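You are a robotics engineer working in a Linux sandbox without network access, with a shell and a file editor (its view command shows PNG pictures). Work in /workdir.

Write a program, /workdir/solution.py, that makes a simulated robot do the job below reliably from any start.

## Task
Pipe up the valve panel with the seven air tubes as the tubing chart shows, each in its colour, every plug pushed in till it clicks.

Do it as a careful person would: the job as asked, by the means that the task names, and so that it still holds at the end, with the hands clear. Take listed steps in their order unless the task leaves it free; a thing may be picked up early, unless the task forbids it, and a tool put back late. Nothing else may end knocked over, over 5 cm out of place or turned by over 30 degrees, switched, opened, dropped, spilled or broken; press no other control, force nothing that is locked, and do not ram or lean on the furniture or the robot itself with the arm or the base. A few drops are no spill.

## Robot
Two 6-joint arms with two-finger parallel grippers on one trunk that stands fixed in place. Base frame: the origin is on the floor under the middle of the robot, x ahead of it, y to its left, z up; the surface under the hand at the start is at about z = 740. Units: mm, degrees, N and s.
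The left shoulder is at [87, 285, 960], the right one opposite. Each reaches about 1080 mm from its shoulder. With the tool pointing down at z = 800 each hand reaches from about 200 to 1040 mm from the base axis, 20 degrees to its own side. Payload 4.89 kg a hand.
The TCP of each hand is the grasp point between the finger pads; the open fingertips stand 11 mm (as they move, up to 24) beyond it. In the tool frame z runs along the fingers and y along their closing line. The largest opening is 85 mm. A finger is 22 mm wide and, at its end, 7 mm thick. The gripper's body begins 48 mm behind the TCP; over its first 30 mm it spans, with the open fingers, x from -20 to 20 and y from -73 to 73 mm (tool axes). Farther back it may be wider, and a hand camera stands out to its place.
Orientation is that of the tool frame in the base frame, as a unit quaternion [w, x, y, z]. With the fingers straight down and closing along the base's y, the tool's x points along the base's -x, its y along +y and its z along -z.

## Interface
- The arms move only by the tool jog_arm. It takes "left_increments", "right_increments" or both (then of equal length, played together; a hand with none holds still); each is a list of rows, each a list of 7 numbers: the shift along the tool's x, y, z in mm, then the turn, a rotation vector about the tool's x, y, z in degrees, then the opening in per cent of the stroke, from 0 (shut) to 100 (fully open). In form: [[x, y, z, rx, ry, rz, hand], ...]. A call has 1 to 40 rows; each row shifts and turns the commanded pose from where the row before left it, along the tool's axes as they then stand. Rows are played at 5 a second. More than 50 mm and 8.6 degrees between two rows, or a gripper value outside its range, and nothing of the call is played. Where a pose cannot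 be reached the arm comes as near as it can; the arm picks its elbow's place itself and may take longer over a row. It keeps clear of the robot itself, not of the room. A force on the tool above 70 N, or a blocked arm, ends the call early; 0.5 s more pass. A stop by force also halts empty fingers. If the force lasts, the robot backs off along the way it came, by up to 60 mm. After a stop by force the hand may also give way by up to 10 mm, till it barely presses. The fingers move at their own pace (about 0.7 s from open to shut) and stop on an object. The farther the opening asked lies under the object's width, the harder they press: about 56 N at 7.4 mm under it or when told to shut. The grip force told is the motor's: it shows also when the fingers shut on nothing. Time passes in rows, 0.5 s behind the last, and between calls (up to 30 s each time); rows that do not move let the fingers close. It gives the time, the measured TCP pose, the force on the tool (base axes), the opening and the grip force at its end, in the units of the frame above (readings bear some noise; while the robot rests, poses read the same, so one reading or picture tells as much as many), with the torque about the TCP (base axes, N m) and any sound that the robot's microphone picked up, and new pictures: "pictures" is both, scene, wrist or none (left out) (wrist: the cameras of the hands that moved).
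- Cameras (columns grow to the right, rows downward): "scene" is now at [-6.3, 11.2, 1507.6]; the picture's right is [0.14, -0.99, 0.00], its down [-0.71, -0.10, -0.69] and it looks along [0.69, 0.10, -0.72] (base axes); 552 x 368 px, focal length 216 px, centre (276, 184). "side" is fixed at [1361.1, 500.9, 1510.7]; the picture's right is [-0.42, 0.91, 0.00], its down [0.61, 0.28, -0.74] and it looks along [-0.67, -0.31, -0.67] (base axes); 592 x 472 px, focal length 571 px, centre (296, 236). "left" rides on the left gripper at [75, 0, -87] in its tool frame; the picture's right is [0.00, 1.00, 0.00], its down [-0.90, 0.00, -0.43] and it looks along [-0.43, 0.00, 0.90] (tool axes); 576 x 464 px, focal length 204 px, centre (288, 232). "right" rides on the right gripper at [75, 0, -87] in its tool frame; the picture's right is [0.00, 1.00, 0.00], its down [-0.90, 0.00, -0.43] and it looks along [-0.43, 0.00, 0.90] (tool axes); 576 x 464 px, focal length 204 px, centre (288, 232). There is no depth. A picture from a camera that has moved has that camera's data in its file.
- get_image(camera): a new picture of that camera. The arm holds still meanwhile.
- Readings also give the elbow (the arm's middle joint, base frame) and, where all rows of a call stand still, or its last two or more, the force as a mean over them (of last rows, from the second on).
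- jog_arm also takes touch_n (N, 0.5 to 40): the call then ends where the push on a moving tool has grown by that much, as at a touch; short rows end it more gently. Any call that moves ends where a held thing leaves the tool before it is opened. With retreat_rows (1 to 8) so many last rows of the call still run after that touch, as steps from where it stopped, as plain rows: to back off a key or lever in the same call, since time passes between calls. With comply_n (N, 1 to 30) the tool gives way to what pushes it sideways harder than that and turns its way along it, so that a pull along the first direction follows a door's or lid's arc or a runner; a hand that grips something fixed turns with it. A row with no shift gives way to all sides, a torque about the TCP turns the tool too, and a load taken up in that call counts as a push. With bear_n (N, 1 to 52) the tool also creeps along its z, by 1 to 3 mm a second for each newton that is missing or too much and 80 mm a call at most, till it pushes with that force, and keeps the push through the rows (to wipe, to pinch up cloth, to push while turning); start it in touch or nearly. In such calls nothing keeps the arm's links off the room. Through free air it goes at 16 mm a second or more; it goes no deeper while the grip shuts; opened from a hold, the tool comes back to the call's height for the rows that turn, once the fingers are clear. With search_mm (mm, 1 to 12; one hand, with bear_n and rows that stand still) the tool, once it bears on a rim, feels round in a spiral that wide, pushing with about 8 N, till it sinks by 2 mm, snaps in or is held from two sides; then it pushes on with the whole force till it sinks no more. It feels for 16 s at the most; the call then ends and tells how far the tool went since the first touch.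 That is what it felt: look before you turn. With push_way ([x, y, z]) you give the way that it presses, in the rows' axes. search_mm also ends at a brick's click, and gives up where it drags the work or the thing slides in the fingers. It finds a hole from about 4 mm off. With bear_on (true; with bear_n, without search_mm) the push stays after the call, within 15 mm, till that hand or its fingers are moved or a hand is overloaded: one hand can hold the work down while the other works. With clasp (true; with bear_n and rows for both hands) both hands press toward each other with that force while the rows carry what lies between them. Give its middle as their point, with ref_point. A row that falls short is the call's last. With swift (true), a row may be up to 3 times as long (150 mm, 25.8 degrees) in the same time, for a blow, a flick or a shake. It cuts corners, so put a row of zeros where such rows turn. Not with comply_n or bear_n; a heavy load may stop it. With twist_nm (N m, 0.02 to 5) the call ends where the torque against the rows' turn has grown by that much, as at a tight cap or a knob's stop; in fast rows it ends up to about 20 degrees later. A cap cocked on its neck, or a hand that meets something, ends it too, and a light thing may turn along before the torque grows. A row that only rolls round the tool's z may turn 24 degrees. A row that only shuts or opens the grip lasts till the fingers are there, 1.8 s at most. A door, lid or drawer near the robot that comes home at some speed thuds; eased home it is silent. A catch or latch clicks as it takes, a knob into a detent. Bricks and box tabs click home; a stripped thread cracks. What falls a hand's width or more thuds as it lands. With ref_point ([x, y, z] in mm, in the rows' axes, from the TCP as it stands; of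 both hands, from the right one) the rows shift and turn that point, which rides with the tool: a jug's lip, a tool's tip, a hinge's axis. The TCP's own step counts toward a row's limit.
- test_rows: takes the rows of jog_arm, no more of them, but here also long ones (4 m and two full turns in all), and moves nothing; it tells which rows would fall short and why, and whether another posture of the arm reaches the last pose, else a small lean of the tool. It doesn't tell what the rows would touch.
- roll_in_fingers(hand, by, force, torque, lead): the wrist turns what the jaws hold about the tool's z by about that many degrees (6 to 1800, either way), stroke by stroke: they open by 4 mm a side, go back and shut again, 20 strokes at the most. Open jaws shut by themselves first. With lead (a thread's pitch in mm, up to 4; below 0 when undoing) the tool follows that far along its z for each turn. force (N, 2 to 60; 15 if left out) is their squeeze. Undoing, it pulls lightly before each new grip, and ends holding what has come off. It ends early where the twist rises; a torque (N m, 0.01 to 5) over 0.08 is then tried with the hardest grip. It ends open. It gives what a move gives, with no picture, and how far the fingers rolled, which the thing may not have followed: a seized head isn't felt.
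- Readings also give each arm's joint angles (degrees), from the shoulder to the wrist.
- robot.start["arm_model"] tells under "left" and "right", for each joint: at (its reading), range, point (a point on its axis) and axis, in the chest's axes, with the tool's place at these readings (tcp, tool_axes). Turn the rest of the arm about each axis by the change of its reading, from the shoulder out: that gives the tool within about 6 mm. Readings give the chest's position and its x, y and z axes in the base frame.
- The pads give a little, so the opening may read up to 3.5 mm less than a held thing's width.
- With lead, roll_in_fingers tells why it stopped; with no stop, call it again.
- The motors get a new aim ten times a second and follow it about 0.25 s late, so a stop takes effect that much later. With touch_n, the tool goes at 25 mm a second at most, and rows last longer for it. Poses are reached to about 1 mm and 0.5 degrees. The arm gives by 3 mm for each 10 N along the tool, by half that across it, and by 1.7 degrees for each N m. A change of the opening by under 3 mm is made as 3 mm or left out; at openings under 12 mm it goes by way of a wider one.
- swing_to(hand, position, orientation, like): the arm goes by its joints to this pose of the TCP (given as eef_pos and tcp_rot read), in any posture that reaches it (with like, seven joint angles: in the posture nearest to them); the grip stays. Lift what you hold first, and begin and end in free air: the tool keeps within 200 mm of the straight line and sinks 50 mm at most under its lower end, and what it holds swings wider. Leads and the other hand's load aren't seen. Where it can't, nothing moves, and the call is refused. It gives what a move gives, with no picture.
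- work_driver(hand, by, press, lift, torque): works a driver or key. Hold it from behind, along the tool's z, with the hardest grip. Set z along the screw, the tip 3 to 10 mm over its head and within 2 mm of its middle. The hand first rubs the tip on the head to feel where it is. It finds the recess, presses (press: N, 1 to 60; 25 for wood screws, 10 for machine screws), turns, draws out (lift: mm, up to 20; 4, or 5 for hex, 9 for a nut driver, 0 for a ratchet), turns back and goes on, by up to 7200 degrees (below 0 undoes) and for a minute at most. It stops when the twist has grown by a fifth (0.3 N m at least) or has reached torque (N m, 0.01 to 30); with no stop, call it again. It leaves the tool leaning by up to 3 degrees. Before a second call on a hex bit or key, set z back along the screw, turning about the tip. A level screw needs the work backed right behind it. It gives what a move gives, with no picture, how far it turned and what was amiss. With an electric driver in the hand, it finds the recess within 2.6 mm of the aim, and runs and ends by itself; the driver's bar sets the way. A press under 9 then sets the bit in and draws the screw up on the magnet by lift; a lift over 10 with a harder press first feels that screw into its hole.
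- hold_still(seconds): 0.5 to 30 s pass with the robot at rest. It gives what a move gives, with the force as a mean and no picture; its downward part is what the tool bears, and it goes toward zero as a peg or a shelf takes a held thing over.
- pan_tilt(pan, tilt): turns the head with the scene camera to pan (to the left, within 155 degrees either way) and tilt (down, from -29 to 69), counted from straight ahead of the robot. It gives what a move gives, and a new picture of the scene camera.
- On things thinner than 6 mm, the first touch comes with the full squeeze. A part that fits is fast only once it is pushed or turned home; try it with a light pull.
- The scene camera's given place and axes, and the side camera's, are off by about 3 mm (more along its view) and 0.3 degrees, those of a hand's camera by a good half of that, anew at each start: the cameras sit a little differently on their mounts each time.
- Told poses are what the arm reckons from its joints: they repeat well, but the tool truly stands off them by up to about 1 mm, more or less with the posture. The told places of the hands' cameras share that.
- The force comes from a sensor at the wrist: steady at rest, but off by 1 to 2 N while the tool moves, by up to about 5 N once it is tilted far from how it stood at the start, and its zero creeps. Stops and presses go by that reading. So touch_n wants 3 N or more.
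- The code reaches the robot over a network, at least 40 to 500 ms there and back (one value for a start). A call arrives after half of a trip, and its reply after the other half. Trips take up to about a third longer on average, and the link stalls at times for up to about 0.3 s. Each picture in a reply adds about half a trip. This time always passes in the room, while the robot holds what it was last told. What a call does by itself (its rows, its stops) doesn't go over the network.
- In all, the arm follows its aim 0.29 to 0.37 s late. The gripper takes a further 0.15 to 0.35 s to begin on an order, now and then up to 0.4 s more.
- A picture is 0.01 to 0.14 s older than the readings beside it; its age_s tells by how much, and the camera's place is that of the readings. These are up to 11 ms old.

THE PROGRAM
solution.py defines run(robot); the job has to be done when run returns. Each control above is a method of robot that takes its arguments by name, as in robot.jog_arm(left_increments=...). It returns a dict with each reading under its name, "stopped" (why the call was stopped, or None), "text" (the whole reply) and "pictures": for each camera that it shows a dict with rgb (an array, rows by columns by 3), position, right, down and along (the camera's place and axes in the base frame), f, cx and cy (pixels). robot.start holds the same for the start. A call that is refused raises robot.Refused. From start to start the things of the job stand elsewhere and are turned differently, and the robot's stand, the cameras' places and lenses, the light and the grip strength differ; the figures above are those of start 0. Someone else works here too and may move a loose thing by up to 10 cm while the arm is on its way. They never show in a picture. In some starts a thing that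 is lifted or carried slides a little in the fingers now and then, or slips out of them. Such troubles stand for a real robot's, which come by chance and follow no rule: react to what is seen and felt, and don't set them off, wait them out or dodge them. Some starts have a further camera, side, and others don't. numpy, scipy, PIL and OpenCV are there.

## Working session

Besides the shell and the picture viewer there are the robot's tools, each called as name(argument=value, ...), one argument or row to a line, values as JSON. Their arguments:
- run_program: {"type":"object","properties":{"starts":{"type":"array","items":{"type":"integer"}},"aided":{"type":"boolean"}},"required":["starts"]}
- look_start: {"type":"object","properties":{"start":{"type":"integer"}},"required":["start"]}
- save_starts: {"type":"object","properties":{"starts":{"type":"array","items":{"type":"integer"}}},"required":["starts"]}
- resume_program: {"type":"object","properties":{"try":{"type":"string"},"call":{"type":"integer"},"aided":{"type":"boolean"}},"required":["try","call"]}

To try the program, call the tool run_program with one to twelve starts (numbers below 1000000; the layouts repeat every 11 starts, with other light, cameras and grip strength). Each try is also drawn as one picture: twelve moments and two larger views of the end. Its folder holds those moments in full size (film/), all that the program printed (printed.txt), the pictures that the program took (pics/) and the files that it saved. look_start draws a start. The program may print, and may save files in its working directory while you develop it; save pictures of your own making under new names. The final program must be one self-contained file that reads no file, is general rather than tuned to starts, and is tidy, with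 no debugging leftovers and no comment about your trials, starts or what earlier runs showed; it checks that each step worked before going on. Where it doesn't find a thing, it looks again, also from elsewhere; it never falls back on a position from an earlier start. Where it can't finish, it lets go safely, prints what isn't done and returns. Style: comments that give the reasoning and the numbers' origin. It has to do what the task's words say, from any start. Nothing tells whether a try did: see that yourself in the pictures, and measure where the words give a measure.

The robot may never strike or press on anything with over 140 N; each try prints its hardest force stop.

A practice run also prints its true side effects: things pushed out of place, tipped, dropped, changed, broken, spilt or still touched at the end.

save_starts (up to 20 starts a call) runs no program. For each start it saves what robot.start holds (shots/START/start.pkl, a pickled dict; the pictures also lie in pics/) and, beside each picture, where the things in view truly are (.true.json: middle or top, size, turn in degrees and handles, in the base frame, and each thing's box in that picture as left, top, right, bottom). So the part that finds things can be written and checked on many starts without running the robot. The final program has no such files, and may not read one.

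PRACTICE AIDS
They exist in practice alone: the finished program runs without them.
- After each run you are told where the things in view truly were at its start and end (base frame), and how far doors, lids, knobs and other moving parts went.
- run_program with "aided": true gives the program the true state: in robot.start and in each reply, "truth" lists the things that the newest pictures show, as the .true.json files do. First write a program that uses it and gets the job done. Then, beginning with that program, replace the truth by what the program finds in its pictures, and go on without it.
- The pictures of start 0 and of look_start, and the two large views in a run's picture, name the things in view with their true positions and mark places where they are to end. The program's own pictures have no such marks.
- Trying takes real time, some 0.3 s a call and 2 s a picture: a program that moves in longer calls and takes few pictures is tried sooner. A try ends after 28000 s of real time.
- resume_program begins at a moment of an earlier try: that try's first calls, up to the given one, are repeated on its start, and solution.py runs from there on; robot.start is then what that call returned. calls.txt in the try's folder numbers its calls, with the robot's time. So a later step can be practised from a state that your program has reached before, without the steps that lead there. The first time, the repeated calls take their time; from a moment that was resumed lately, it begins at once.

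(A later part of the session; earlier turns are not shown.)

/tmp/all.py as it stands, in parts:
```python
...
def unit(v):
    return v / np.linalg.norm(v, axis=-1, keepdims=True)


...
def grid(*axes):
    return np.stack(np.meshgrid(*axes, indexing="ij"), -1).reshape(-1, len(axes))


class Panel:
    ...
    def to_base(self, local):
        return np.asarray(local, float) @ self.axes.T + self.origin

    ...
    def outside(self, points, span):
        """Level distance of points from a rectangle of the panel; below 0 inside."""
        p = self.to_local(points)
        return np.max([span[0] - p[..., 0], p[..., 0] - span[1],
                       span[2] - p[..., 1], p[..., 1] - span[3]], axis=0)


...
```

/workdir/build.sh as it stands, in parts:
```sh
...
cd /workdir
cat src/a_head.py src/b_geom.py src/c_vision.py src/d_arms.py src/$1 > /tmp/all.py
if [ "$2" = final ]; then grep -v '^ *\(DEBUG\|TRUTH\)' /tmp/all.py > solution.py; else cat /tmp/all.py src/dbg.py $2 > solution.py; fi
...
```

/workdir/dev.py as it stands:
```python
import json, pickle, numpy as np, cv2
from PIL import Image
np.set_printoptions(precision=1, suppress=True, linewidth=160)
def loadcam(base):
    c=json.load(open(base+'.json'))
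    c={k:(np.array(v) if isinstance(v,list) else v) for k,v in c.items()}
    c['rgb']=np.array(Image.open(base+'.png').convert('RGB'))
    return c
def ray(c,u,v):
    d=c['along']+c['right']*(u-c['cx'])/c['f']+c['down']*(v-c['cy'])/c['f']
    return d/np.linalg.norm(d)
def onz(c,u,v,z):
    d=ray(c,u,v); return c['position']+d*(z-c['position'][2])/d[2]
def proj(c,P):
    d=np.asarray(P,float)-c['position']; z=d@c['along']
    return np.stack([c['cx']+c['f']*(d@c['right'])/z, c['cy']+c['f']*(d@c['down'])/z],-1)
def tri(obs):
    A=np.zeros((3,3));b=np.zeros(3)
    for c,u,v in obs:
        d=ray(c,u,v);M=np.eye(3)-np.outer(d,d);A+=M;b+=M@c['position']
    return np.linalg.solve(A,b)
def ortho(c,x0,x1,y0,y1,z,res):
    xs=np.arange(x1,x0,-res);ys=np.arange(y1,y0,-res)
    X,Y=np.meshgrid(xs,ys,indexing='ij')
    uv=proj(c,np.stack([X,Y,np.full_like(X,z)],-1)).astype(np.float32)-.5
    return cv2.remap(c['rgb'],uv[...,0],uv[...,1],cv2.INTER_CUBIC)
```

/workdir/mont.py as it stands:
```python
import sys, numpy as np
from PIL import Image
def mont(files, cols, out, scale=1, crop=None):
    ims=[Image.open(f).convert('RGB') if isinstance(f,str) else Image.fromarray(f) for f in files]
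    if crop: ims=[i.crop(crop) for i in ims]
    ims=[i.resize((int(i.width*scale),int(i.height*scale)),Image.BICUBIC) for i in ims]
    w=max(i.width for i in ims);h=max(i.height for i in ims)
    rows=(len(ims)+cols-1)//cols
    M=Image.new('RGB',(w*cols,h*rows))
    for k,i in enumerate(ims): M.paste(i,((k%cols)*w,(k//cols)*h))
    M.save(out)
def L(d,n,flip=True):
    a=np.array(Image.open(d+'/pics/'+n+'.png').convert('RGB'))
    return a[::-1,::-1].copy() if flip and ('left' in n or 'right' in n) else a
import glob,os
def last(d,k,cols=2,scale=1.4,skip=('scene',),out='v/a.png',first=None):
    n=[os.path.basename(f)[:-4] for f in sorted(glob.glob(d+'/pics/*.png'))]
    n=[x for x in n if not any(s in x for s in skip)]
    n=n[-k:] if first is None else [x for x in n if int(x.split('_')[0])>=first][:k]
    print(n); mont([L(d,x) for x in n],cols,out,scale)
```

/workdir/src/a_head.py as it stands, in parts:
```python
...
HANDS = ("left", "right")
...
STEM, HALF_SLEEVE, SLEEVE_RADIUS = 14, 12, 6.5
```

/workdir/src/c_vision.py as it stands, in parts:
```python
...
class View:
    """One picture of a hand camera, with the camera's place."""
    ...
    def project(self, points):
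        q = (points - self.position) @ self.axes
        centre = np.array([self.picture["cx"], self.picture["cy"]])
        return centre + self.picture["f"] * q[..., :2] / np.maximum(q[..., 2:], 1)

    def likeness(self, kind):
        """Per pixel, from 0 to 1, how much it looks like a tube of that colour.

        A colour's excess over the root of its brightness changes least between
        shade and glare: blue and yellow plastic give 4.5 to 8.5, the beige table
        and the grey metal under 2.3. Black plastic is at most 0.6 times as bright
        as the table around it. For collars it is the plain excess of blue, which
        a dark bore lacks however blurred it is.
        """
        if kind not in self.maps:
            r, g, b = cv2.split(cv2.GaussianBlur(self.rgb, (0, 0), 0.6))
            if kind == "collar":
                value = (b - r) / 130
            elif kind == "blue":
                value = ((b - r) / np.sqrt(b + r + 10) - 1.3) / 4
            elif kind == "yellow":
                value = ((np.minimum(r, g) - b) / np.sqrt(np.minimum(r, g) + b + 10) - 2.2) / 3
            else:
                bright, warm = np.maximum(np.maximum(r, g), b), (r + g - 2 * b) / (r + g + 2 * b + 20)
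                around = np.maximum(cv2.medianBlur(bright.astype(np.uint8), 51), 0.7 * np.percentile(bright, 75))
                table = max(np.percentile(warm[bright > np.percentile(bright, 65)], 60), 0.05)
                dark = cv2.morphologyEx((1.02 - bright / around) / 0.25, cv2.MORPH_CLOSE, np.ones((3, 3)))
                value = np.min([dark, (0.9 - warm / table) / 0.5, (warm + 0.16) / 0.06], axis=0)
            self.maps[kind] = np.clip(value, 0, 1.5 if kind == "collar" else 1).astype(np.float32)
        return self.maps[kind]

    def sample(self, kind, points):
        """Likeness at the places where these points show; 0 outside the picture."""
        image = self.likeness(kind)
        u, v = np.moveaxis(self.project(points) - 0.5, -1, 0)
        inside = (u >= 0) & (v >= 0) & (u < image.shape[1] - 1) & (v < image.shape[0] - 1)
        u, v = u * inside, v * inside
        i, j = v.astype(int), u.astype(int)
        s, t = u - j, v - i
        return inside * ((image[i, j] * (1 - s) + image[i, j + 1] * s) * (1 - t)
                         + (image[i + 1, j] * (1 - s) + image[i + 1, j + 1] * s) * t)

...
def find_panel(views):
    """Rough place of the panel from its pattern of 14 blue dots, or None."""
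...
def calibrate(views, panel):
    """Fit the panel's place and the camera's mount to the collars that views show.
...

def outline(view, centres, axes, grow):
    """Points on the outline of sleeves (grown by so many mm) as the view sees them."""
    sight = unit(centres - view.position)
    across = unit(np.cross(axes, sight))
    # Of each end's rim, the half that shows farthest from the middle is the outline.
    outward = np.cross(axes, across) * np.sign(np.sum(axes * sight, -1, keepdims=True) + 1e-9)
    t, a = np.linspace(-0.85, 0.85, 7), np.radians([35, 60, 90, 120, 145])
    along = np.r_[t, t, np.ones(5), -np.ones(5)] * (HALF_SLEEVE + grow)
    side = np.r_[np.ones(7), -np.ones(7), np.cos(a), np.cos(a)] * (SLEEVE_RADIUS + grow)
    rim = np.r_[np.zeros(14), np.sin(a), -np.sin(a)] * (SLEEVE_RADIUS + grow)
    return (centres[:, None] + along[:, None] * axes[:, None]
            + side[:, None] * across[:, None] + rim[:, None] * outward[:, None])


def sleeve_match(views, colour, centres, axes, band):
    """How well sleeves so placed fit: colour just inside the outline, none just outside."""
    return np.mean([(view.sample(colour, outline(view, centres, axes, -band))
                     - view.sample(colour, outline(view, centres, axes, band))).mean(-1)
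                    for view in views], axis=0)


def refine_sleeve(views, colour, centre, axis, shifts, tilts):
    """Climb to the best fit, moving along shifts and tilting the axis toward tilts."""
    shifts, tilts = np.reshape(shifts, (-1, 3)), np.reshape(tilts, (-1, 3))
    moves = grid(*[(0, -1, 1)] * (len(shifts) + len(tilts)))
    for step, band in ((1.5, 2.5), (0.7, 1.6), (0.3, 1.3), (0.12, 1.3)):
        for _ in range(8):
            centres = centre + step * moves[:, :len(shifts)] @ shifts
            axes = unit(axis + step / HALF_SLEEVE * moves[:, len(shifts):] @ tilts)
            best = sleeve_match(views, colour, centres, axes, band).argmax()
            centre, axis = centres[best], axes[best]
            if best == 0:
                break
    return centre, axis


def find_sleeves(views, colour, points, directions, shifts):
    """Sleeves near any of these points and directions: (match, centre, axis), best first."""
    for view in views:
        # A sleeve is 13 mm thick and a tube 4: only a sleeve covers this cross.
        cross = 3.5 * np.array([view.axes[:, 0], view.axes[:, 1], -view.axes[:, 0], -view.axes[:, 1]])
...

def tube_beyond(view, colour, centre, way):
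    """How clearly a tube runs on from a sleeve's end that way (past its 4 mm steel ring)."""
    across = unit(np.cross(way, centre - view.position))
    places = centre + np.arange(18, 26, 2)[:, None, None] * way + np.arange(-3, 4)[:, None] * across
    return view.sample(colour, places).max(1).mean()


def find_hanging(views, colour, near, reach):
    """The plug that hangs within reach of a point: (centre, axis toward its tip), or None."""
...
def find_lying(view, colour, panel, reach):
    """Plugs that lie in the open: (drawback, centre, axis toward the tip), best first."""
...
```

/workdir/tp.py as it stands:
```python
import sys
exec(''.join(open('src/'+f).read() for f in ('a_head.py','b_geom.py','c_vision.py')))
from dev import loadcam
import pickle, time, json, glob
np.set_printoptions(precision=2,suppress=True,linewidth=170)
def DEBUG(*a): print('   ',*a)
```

```bash
cd /workdir && cat > t14.py <<'E'
from tp import *
import tp,re
from mont import mont
tp.DEBUG=lambda *a:None
def setup(d):
    L=pickle.load(open(d+'/log.pkl','rb'))
    p0=find_panel([View(L[0]['pictures'][h]) for h in HANDS])
    return L,{h:calibrate([View(L[i]['pictures'][h]) for i in range(1,5)],p0) for h in HANDS}
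def crop(v,c,fits=(),w=40,S=8,im=None):
    u=v.project(c).astype(int); im=v.picture['rgb'] if im is None else cv2.cvtColor((np.clip(im,0,1)*255).astype(np.uint8),cv2.COLOR_GRAY2RGB)
    im=cv2.copyMakeBorder(im,w,w,w,w,0)[max(0,u[1]):u[1]+2*w,max(0,u[0]):u[0]+2*w]
    im=cv2.resize(im,None,fx=S,fy=S,interpolation=cv2.INTER_CUBIC)
    for (cc,a),col in zip(fits,[(255,0,0),(0,255,0)]):
        for p in v.project(outline(v,cc[None],a[None],0)[0]): cv2.circle(im,tuple(((p-u+w)*S).astype(int)),2,col,-1)
    return im[::-1,::-1].copy()
if __name__=='__main__':
    ims=[]
    for d,k,h in [('runs/011_start1',12,'left'),('runs/011_start1',22,'right'),('runs/011_start9',12,'left'),('runs/011_start2',12,'left')]:
        L,C=setup(d); panel,mount=C[h]
        vs=[View(L[i]['pictures'][h],mount) for i in (k,k+1)]
        near=panel.to_base((-150,-60-(45 if h=='right' else 0),55))
        f=find_hanging(vs,'yellow',near,60)
        for v in vs: ims+=[crop(v,f[0],[f],S=5),crop(v,f[0],[f],S=5,im=v.likeness('yellow'))]
    mont(ims,4,'v/a.png')
E
python t14.py
```

```text
(no output)
```

View /workdir/v/a.png

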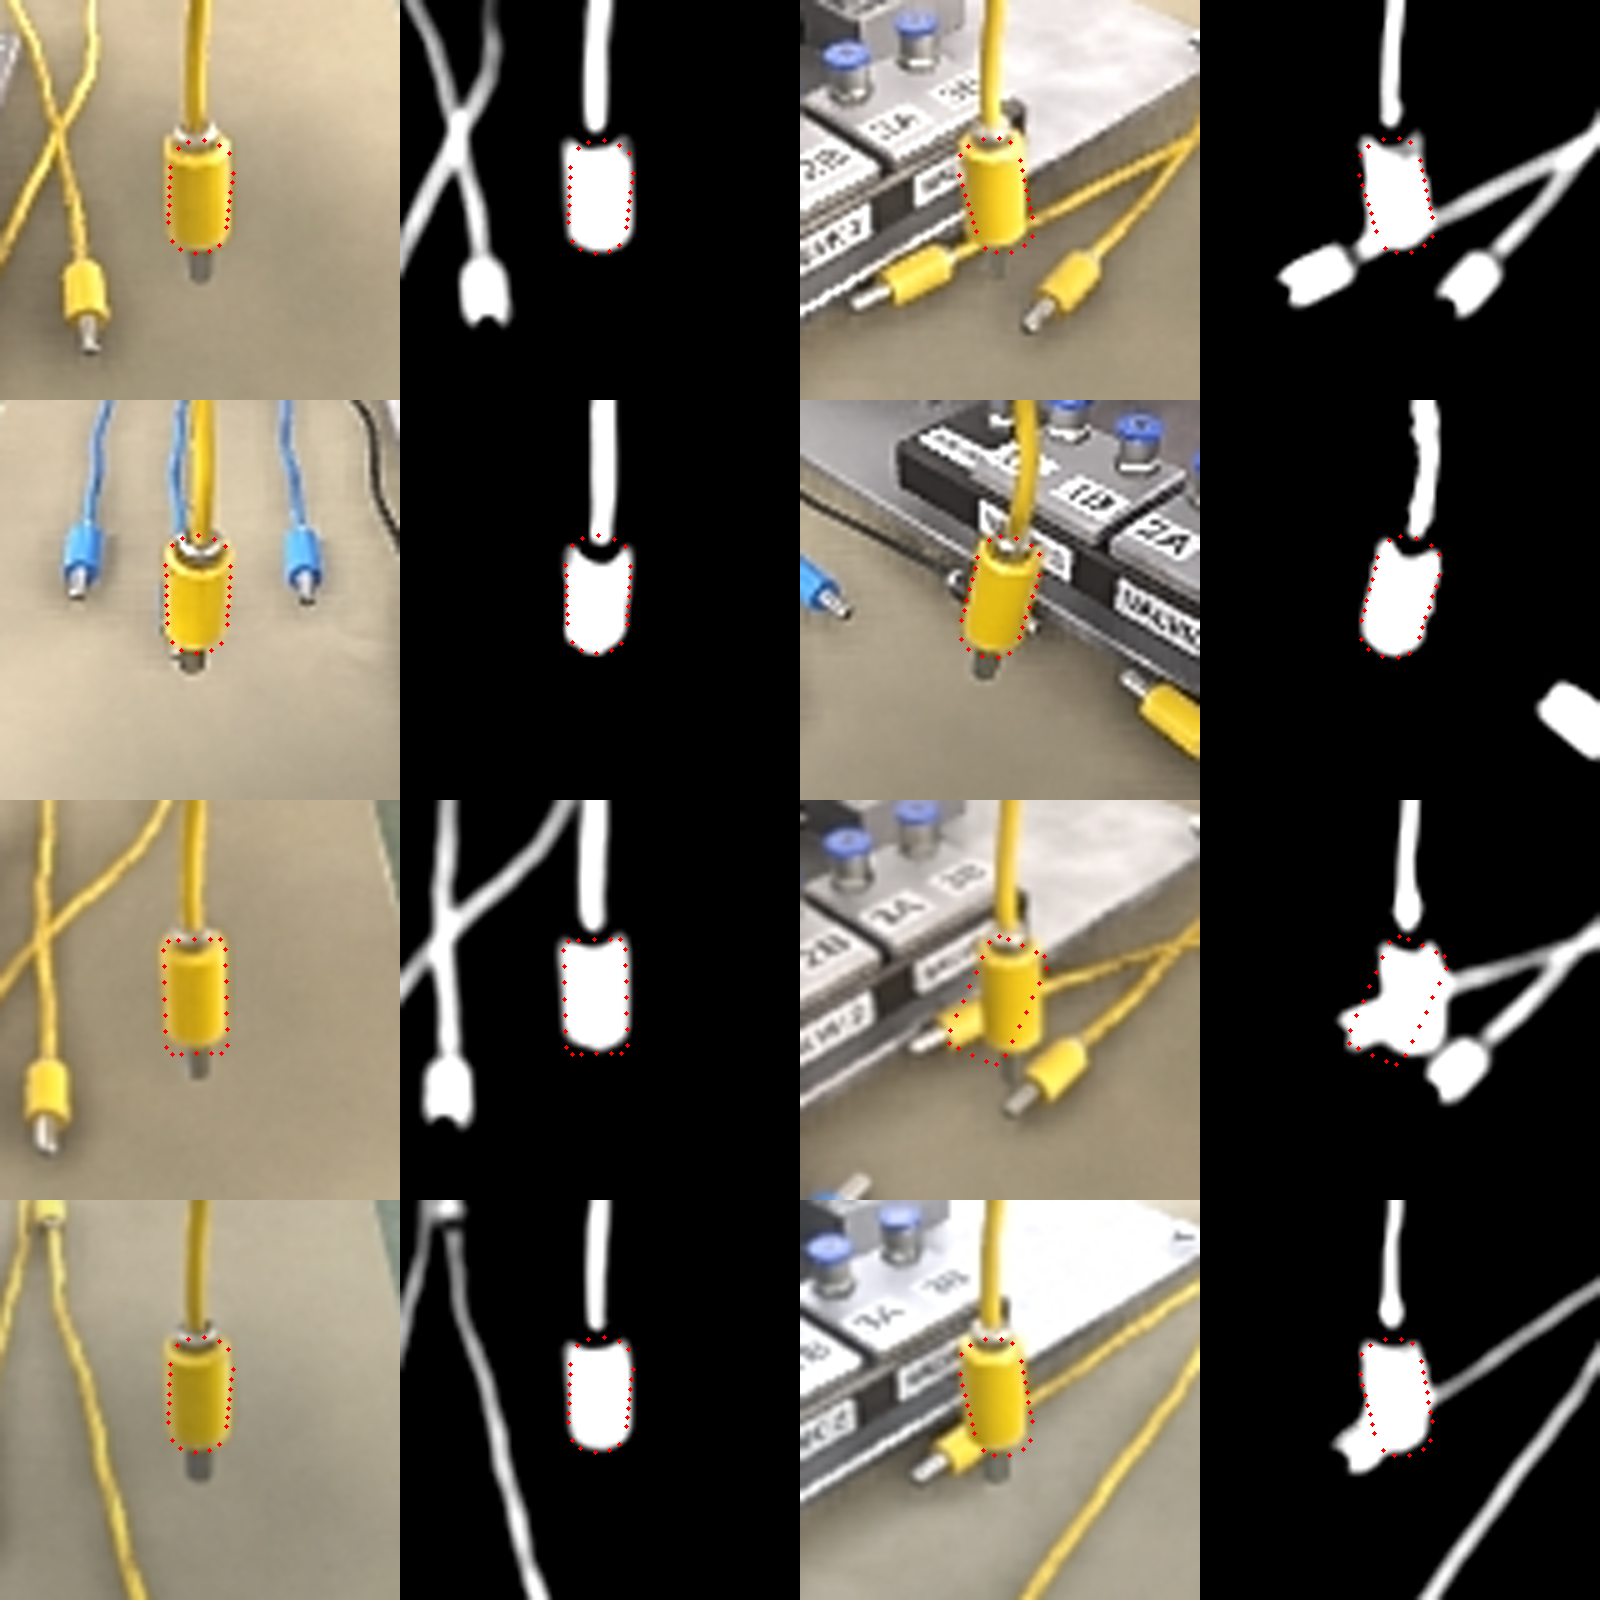

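```bash
cd /workdir && python - <<'E'
s=open('src/c_vision.py').read()
a=s.index("def outline("); b=s.index("def tube_beyond(")
new='''def outline(view, centres, axes, grow):
    """Points on the outline of sleeves (grown by so many mm) as the view sees them."""
    sight = unit(centres - view.position)
    across = unit(np.cross(axes, sight))
    # Of each end's rim, the half that shows farthest from the middle is the outline.
    outward = np.cross(axes, across) * np.sign(np.sum(axes * sight, -1, keepdims=True) + 1e-9)
    t, a = np.linspace(-0.85, 0.85, 9), np.radians([35, 60, 120, 145])
    along, side = np.r_[t, t, np.ones(4), -np.ones(4)], np.r_[np.ones(9), -np.ones(9), np.cos(a), np.cos(a)]
    rim = np.r_[np.zeros(18), np.sin(a), -np.sin(a)]
    grow = np.reshape(grow, (-1, 1, 1))
    return (centres[:, None] + (HALF_SLEEVE + grow * (np.abs(along) == 1)[:, None]) * along[:, None] * axes[:, None]
            + (SLEEVE_RADIUS + grow) * (side[:, None] * across[:, None] + rim[:, None] * outward[:, None]))


def sleeve_match(views, colour, centres, axes, band, grow=0.5):
    """How well sleeves so placed fit: colour just inside the outline, none just outside."""
    return np.mean([(view.sample(colour, outline(view, centres, axes, grow - band))
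                     - view.sample(colour, outline(view, centres, axes, grow + band))).mean(-1)
                    for view in views], axis=0)


def refine_sleeve(views, colour, centre, axis, shifts, tilts):
    """Climb to the best fit, moving along shifts and tilting the axis toward tilts.

    Blur makes a strong colour spread by up to a millimetre, so that is fitted too.
    """
    shifts, tilts, grow = np.reshape(shifts, (-1, 3)), np.reshape(tilts, (-1, 3)), 0.5
    moves = grid(*[(0, -1, 1)] * (len(shifts) + len(tilts) + 1))
    for step, band in ((1.5, 2.5), (0.7, 1.4), (0.3, 0.8), (0.12, 0.6)):
        for _ in range(8):
            centres = centre + step * moves[:, :len(shifts)] @ shifts
            axes = unit(axis + step / HALF_SLEEVE * moves[:, len(shifts):-1] @ tilts)
            grows = np.clip(grow + min(step, 0.2) * moves[:, -1], -0.4, 1.4)
            best = sleeve_match(views, colour, centres, axes, band, grows).argmax()
            centre, axis, grow = centres[best], axes[best], grows[best]
            if best == 0:
                break
    return sleeve_match(views, colour, centre[None], axis[None], 2, grow)[0], centre, axis


def find_sleeves(views, colour, points, directions, shifts):
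    """Sleeves near any of these points and directions: (match, centre, axis), best first."""
    for view in views:
        # A sleeve is 13 mm thick and a tube 4: only a sleeve covers this cross.
        cross = 3.5 * np.array([view.axes[:, 0], view.axes[:, 1], -view.axes[:, 0], -view.axes[:, 1]])
        points = points[view.sample(colour, points) > 0.45]
        points = points[view.sample(colour, points[:, None] + cross).min(-1) > 0.3]
    if not len(points):
        return []
    scores = np.array([sleeve_match(views, colour, points, np.tile(d, (len(points), 1)), 3)
                       for d in directions])
    left, found = scores.max(0), []
    while left.max() > 0.3 and len(found) < 20:
        best = left.argmax()
        axis = directions[scores[:, best].argmax()]
        tilts = [X, Y] if len(shifts) == 3 else np.cross(Z, axis)
        found.append(refine_sleeve(views, colour, points[best], axis, shifts, tilts))
        left[np.linalg.norm(points - points[best], axis=1) < HALF_SLEEVE] = 0
    found.sort(key=lambda sleeve: -sleeve[0])
    return [sleeve for i, sleeve in enumerate(found)
            if all(np.linalg.norm(sleeve[1] - better[1]) > 9 for better in found[:i])]


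'''
s=s[:a]+new+s[b:]
open('src/c_vision.py','w').write(s)
E
cat > t15.py <<'E'
from t14 import *
ims=[]
for d,k,h in [('runs/011_start1',12,'left'),('runs/011_start1',22,'right'),('runs/011_start9',12,'left'),('runs/011_start2',12,'left'),('runs/011_start2',22,'right')]:
    L,C=setup(d); panel,mount=C[h]
    vs=[View(L[i]['pictures'][h],mount) for i in (k,k+1)]
    near=panel.to_base((-150,-60-(45 if h=='right' else 0),55)); t0=time.time()
    f=find_hanging(vs,'yellow',near,60)
    T=[t for t in L[k+1]['truth'] if t['name']=='yellow tube plug' and np.linalg.norm(t['centre']-f[0])<30]
    print(f[0],f[1]*57.3,[(t['centre']-f[0]-7*f[1],t['tilt']) for t in T],time.time()-t0)
E
python t15.py; sed -i 's/None if k==5 else np.array(L\[k\]\[h+._eef_pos.\])/420 if k==5 else 220/' t9.py; python t9.py | cut -c1-150
```

```text
[590.19 -68.3  851.68] [ -0.48 -10.44 -56.34] [(array([0.87, 3.57, 2.2 ]), 2)] 0.7883758544921875
[ 586.88 -114.51  849.26] [ -1.37  11.1  -56.2 ] [(array([0.29, 0.15, 0.61]), 10)] 0.32945966720581055
[683.76  32.47 850.32] [  1.38  -8.74 -56.61] [] 1.5787348747253418
[ 584.81 -117.41  852.21] [ -0.47  -8.13 -56.72] [] 0.6346299648284912
[ 586.78 -162.66  846.47] [ -2.82  10.57 -56.25] [] 0.5002408027648926
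runs/010_start0 left 5 0.5s blu0 blu154 blu2 blu2 blu150 blu152 blu40 blu1 yel51 yel0 yel94 yel86 bla1 bla28 bla134 bla146 bla1
runs/010_start0 left 6 0.1s blu1 blu1 bla4
runs/010_start0 right 5 0.4s blu155 yel133 yel3 yel80 yel68 yel8 yel76 yel2 yel92 yel31 yel5 bla691 bla50 bla23 bla13
runs/010_start0 right 6 0.0s yel1
runs/010_start10 left 5 0.5s blu2 blu61 blu2 blu38 blu1 blu2 yel6 yel8 yel50 yel4 bla2 bla2 bla166 bla165 bla55 bla80 bla21 bla23 bla89
runs/010_start10 left 6 0.1s blu62 blu2 bla0
runs/010_start10 right 5 0.4s blu39 blu1 blu2 yel60 yel1 yel48 yel5 yel2 yel3 bla16 bla141 bla81 bla82
runs/010_start10 right 6 0.1s yel3
runs/010_start2 left 5 0.4s blu1 blu1 blu113 blu2 blu3 blu3 yel82 yel2 yel4 bla16 bla54 bla166 bla164 bla5 bla66 bla121
runs/010_start2 left 6 0.1s blu1 blu1 bla3
runs/010_start2 right 5 0.4s blu2 yel85 yel1 yel62 yel2 yel12 yel1 bla730 bla40 bla1 bla107 bla174
runs/010_start2 right 6 0.0s yel2
runs/010_start3 left 5 0.3s blu62 blu1 blu2 blu1 blu60 blu2 yel3 yel83 yel31 yel3 bla2 bla2 bla113 bla169 bla80 bla154
runs/010_start3 left 6 0.1s blu2 blu61 bla3
runs/010_start3 right 5 0.5s blu2 blu4 blu60 yel1 yel3 yel2 yel55 yel91 yel78 yel28 yel2 yel43 bla4 bla722 bla160
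runs/010_start3 right 6 0.1s yel2
runs/010_start5 left 5 0.5s blu44 blu114 blu5 blu0 blu1 blu3 blu101 yel66 yel3 yel4 yel6 bla2 bla1 bla24 bla112 bla140 bla55 bla100 bla153 bla133 bla5
runs/010_start5 left 6 0.1s blu1 blu1 blu42 blu88 bla2
runs/010_start5 right 5 0.4s blu2 blu6 yel64 yel0 yel2 yel1 yel2 yel92 yel66 yel64 yel24 yel129 yel102 bla628 bla78 bla76
runs/010_start5 right 6 0.0s yel2
runs/010_start6 left 5 0.4s blu95 blu1 blu0 blu68 blu1 blu1 yel2 yel3 bla1 bla73 bla99 bla103 bla54 bla155 bla164 bla141 bla155 bla153 bla5
runs/010_start6 left 6 0.1s blu1 blu1 blu94 bla0
runs/010_start6 right 5 0.4s blu72 blu4 yel3 yel93 yel4 yel58 yel6 yel96 yel85 yel4 bla45 bla8 bla20 bla176
runs/010_start6 right 6 0.1s yel58 yel3
runs/010_start7 left 5 0.3s blu41 blu55 blu2 blu2 blu2 blu2 yel3 yel5 bla1 bla89 bla48 bla2
runs/010_start7 left 6 0.1s blu1 blu0 blu42 bla0
runs/010_start7 right 5 0.6s blu56 blu1 blu3 yel68 yel2 yel2 yel2 yel3 yel59 bla665 bla29 bla17
runs/010_start7 right 6 0.1s yel60 yel3 yel2
runs/010_start9 left 5 0.4s blu1 blu2 blu2 blu1 blu2 blu1 blu86 yel117 yel6 yel9 yel4 bla2 bla151 bla13
runs/010_start9 left 6 0.1s blu1 bla3
runs/010_start9 right 5 0.5s blu0 blu1 yel114 yel70 yel1 yel3 yel3 yel2 yel31 bla759 bla18 bla6 bla212 bla191
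runs/010_start9 right 6 0.1s yel0 yel3
```

```bash
cd /workdir && cat > t15.py <<'E'
from t14 import *
ims=[]
for d,k,h in [('runs/011_start1',12,'left'),('runs/011_start1',22,'right'),('runs/011_start2',12,'left')]:
    L,C=setup(d); panel,mount=C[h]
    vs=[View(L[i]['pictures'][h],mount) for i in (k,k+1)]
    near=panel.to_base((-150,-60-(45 if h=='right' else 0),55)); t0=time.time()
    f=find_hanging(vs,'yellow',near,60)
    for i,v in zip((k,k+1),vs):
        T=[t for t in L[i]['truth'] if t['name']=='yellow tube plug' and np.linalg.norm(t['centre']-f[0])<30]
        print(f[0],f[1]*57.3,T, L[i]['pictures'][h].get('age_s'))
        fits=[f]+[(np.array(t['centre'])+7*Z,-Z) for t in T]
        ims+=[crop(v,f[0],fits,w=22,S=9),crop(v,f[0],fits,w=22,S=9,im=v.likeness('yellow'))]
mont(ims,4,'v/a.png')
E
python t15.py
```

```text
[590.19 -68.3  851.68] [ -0.48 -10.44 -56.34] [{'name': 'yellow tube plug', 'centre': [591.0, -66.0, 847.0], 'size': [13.0, 13.0, 38.0], 'yaw': -136.0, 'tilt': 2, 'foot_top_z': [828.0, 866.0]}] 0.043
[590.19 -68.3  851.68] [ -0.48 -10.44 -56.34] [{'name': 'yellow tube plug', 'centre': [591.0, -66.0, 847.0], 'size': [13.0, 13.0, 38.0], 'yaw': -136.0, 'tilt': 2, 'foot_top_z': [828.0, 866.0]}] 0.049
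[ 586.88 -114.51  849.26] [ -1.37  11.1  -56.2 ] [{'name': 'yellow tube plug', 'centre': [587.0, -113.0, 843.0], 'size': [13.0, 13.0, 38.0], 'yaw': -73.0, 'tilt': 10, 'foot_top_z': [823.0, 863.0]}] 0.03
[ 586.88 -114.51  849.26] [ -1.37  11.1  -56.2 ] [{'name': 'yellow tube plug', 'centre': [587.0, -113.0, 843.0], 'size': [13.0, 13.0, 38.0], 'yaw': -73.0, 'tilt': 10, 'foot_top_z': [823.0, 863.0]}] 0.036
[ 584.81 -117.41  852.21] [ -0.47  -8.13 -56.72] [] 0.034
[ 584.81 -117.41  852.21] [ -0.47  -8.13 -56.72] [] 0.02
```

View /workdir/v/a.png

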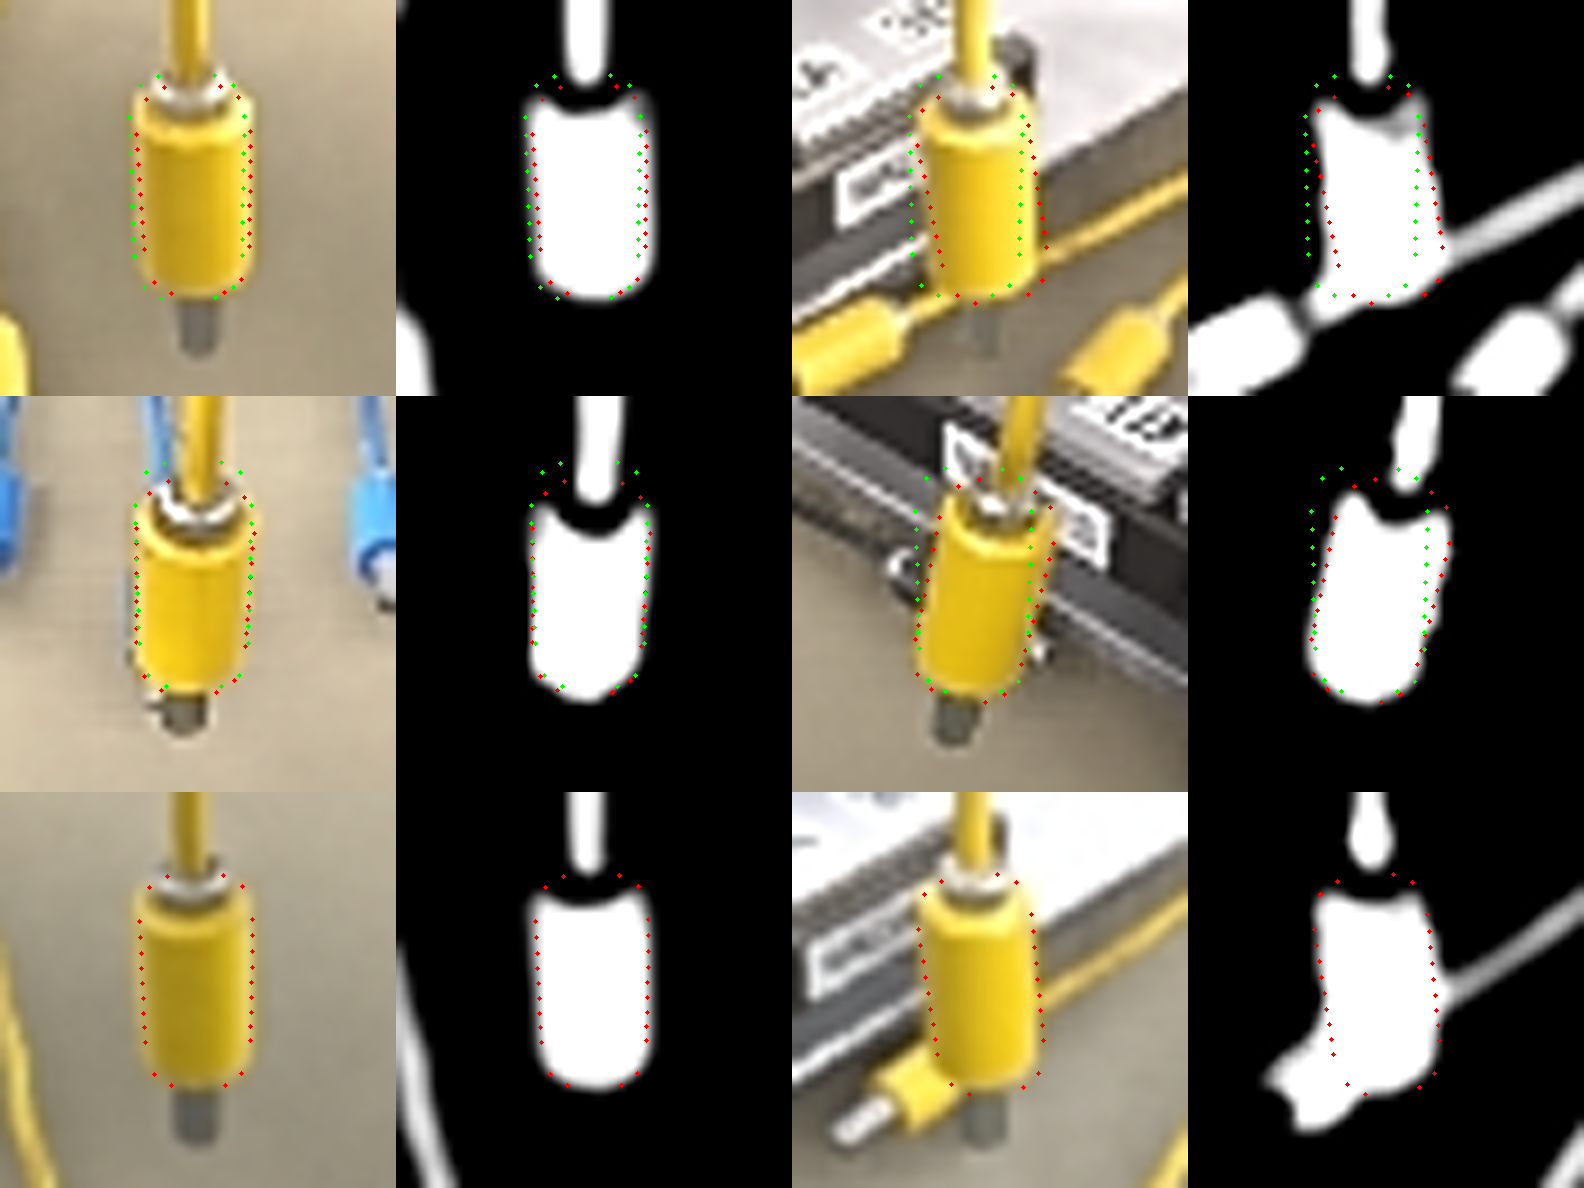

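```bash
cd /workdir && python - <<'E'
s=open('src/c_vision.py').read()
a=s.index("    def likeness("); b=s.index("    def sample(")
new='''    def likeness(self, kind):
        """Per pixel, from 0 to 1, how much it looks like a tube of that colour.

        A colour's excess over the root of its brightness changes least between
        shade and glare: blue and yellow plastic give 4.5 to 8.5, the beige table
        and the grey metal under 2.3. Black plastic is both darker and greyer than
        the table, which a shadow is not. The "plain" kinds are the bare excess of
        a colour: blur leaves their edges in place, whatever lies behind.
        """
        if kind not in self.maps:
            r, g, b = cv2.split(cv2.GaussianBlur(self.rgb, (0, 0), 0.6))
            if kind == "plain blue":
                value = (b - r) / 130
            elif kind == "plain yellow":
                value = (np.minimum(r, g) - b) / 130
            elif kind == "blue":
                value = ((b - r) / np.sqrt(b + r + 10) - 1.3) / 4
            elif kind == "yellow":
                value = ((np.minimum(r, g) - b) / np.sqrt(np.minimum(r, g) + b + 10) - 2.2) / 3
            else:
                bright, warm = np.maximum(np.maximum(r, g), b), (r + g - 2 * b) / (r + g + 2 * b + 20)
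                around = np.maximum(cv2.medianBlur(bright.astype(np.uint8), 51), 0.7 * np.percentile(bright, 75))
                table = max(np.percentile(warm[bright > np.percentile(bright, 65)], 60), 0.05)
                dark = cv2.morphologyEx((1.02 - bright / around) / 0.25, cv2.MORPH_CLOSE, np.ones((3, 3)))
                value = np.min([dark, (0.9 - warm / table) / 0.5, (warm + 0.16) / 0.06], axis=0)
            self.maps[kind] = np.clip(value, 0, 1.5 if "plain" in kind else 1).astype(np.float32)
        return self.maps[kind]

'''
s=s[:a]+new+s[b:]
s=s.replace('"collar"','"plain blue"')
a=s.index("def outline("); b=s.index("def find_sleeves(")
new='''def outline(view, centres, axes, grow):
    """Points on the outline of sleeves (grown by so many mm) as the view sees them."""
    sight = unit(centres - view.position)
    across = unit(np.cross(axes, sight))
    # Of each end's rim, the half that shows farthest from the middle is the outline.
    outward = np.cross(axes, across) * np.sign(np.sum(axes * sight, -1, keepdims=True) + 1e-9)
    t, a = np.linspace(-0.85, 0.85, 9), np.radians([35, 60, 120, 145])
    along = np.r_[t * HALF_SLEEVE, t * HALF_SLEEVE, np.repeat([1, -1], 4) * (HALF_SLEEVE + grow)]
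    side = np.r_[np.ones(9), -np.ones(9), np.cos(a), np.cos(a)] * (SLEEVE_RADIUS + grow)
    rim = np.r_[np.zeros(18), np.sin(a), -np.sin(a)] * (SLEEVE_RADIUS + grow)
    return (centres[:, None] + along[:, None] * axes[:, None]
            + side[:, None] * across[:, None] + rim[:, None] * outward[:, None])


def sleeve_match(views, kind, centres, axes, band):
    """How well sleeves so placed fit: colour just inside the outline, none just outside."""
    return np.mean([(view.sample(kind, outline(view, centres, axes, -band))
                     - view.sample(kind, outline(view, centres, axes, band))).mean(-1)
                    for view in views], axis=0)


def refine_sleeve(views, colour, centre, axis, shifts, tilts):
    """Climb to the best fit, moving along shifts and tilting the axis toward tilts."""
    shifts, tilts = np.reshape(shifts, (-1, 3)), np.reshape(tilts, (-1, 3))
    moves = grid(*[(0, -1, 1)] * (len(shifts) + len(tilts)))
    for step, band in ((1.5, 2.5), (0.7, 1.6), (0.3, 1.2), (0.12, 1.0)):
        for _ in range(8):
            centres = centre + step * moves[:, :len(shifts)] @ shifts
            axes = unit(axis + step / HALF_SLEEVE * moves[:, len(shifts):] @ tilts)
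            best = sleeve_match(views, "plain " + colour, centres, axes, band).argmax()
            centre, axis = centres[best], axes[best]
            if best == 0:
                break
    return sleeve_match(views, colour, centre[None], axis[None], 2.5)[0], centre, axis


'''
s=s[:a]+new+s[b:]
open('src/c_vision.py','w').write(s)
E
cat > t16.py <<'E'
from t14 import *
for d,k,h in [('runs/011_start1',12,'left'),('runs/011_start1',22,'right'),('runs/011_start9',12,'left'),('runs/011_start2',12,'left'),('runs/011_start2',22,'right')]:
    L,C=setup(d); panel,mount=C[h]
    vs=[View(L[i]['pictures'][h],mount) for i in (k,k+1)]
    near=panel.to_base((-150,-60-(45 if h=='right' else 0),55)); t0=time.time()
    f=find_hanging(vs,'yellow',near,60)
    T=[t for t in L[k+1]['truth'] if t['name']=='yellow tube plug' and np.linalg.norm(t['centre']-f[0])<30]
    print(f[0],f[1]*57.3,[(t['centre']-f[0]-7*f[1],t['tilt']) for t in T],time.time()-t0)
E
python t16.py
```

```text
[590.29 -68.   851.9 ] [  1.56  -9.89 -56.42] [(array([0.52, 3.2 , 1.99]), 2)] 0.3528759479522705
[ 587.12 -114.45  849.44] [ -0.93  13.81 -55.6 ] [(array([-0.  , -0.24,  0.36]), 10)] 0.10344862937927246
[684.16  32.67 851.28] [  1.97  -6.86 -56.85] [] 0.5960676670074463
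[ 585.11 -117.35  852.07] [  1.26  -8.83 -56.6 ] [] 0.1895923614501953
[ 586.66 -162.78  846.13] [ -0.93  14.14 -55.52] [] 0.16374993324279785
```

```bash
cd /workdir && cat > t17.py <<'E'
from t14 import *
from scipy.optimize import minimize
# side-on profile of lying plugs, resampled in the plug's own plane
ims=[]
for d in ['runs/011_start1','runs/011_start9','runs/011_start2']:
    L,C=setup(d); panel,mount=C['right']
    for k in (5,6):
        v=View(L[k]['pictures']['right'],mount)
        for dr,c,a in find_lying(v,'yellow',panel,300)[:2]:
            T=min([np.array(t['centre'])-c for t in L[k]['truth'] if 'plug' in t['name']],key=np.linalg.norm)
            ac=unit(np.cross(a,c-v.position))
            g=grid(np.arange(-12,12,.125),np.arange(-25,35,.125))
            uv=(v.project(c+g[:,:1]*ac+g[:,1:]*a)-.5).reshape(192,480,2).astype(np.float32)
            im=cv2.remap(v.picture['rgb'],uv[...,0],uv[...,1],cv2.INTER_CUBIC)
            for t in range(-20,31,2): cv2.line(im,((t+25)*8,0),((t+25)*8,30 if t%10==0 else 12),(255,0,0))
            for t in (-12,12,26): cv2.line(im,((t+25)*8,150),((t+25)*8,192),(0,0,255))
            cv2.putText(im,'ang %.0f tr %.1f'%(np.degrees(np.arccos(a@unit(c-v.position))),T@a),(5,185),0,.5,(0,0,0))
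            ims.append(im)
mont(ims,3,'v/a.png')
E
python t17.py
```

```text
(no output)
```

View /workdir/v/a.png

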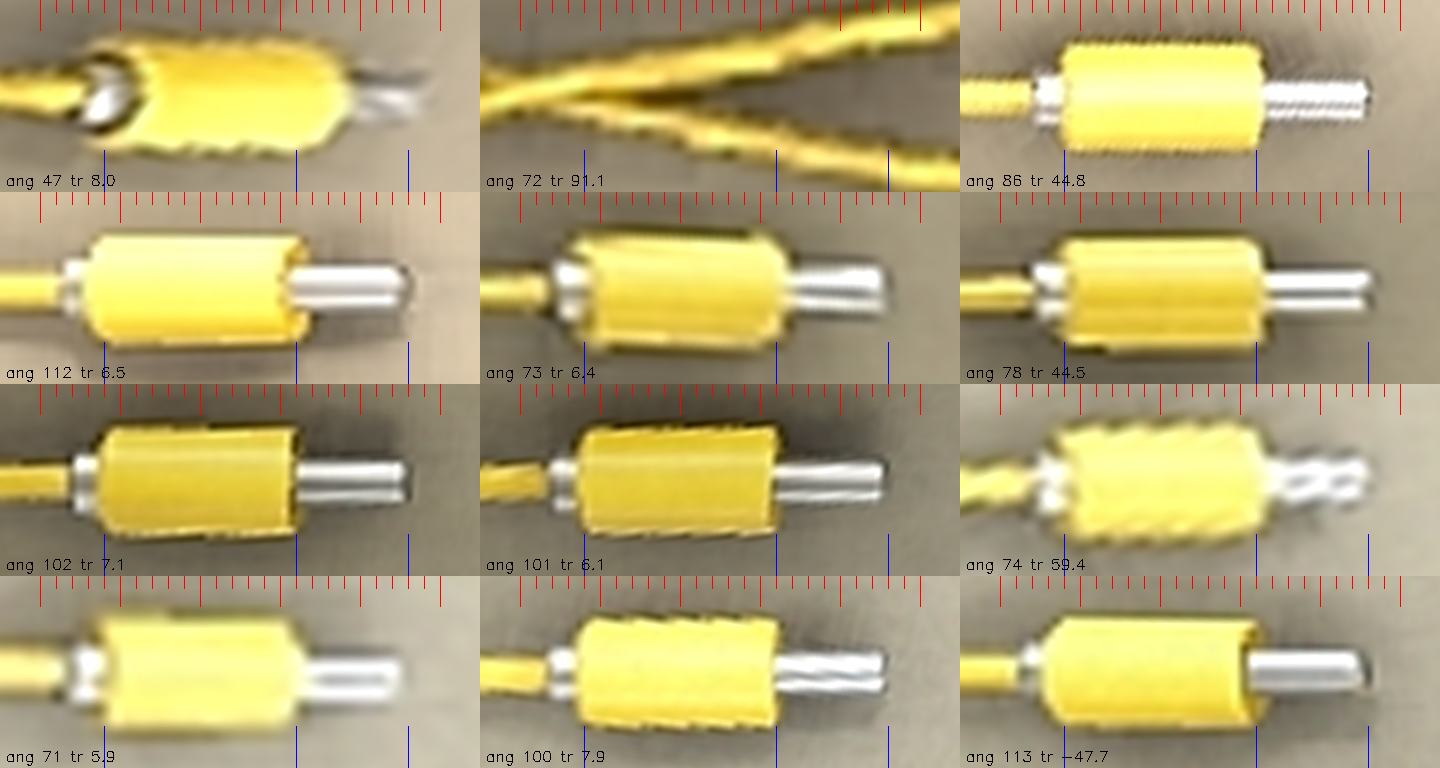

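```bash
cd /workdir && python - <<'E'
s=open('src/c_vision.py').read()
a=s.index("def outline("); b=s.index("def sleeve_match(")
new='''def outline(view, centres, axes, grow):
    """Points on the outline of sleeves (grown by so many mm) as the view sees them.

    These are both flanks, the far end's rim, and just the corners of the near
    end, whose middle lies behind steel.
    """
    sight = unit(centres - view.position)
    away = axes * np.sign(np.sum(axes * sight, -1, keepdims=True) + 1e-9)
    across = unit(np.cross(away, sight))
    t, a = np.linspace(-0.85, 0.85, 9), np.radians([35, 60, 90, 120, 145, -35, -145])
    along = np.r_[t * HALF_SLEEVE, t * HALF_SLEEVE, np.sign(a) * (HALF_SLEEVE + grow)]
    side = np.r_[np.ones(9), -np.ones(9), np.cos(a)] * (SLEEVE_RADIUS + grow)
    rim = np.r_[np.zeros(18), np.sin(a)] * (SLEEVE_RADIUS + grow)
    return (centres[:, None] + along[:, None] * away[:, None] + side[:, None] * across[:, None]
            + rim[:, None] * np.cross(away, across)[:, None])


'''
s=s[:a]+new+s[b:]
open('src/c_vision.py','w').write(s)
E
python t16.py; sed -i 's/im=v.likeness(.yellow.)/im=v.likeness("plain yellow")\/1.2/' t15.py; python t15.py >/dev/null
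```

```text
[590.29 -67.94 852.48] [  0.95  -9.2  -56.55] [(array([0.59, 3.06, 1.43]), 2)] 0.3283066749572754
[ 587.12 -114.43  849.5 ] [ -0.7   13.79 -55.61] [(array([-0.03, -0.26,  0.3 ]), 10)] 0.13294601440429688
[684.22  32.63 851.72] [  1.8   -6.29 -56.92] [] 0.5021407604217529
[ 585.11 -117.15  852.99] [  1.34  -8.36 -56.67] [] 0.16228008270263672
[ 586.88 -162.44  845.49] [  1.27  15.34 -55.19] [] 0.13657689094543457
```

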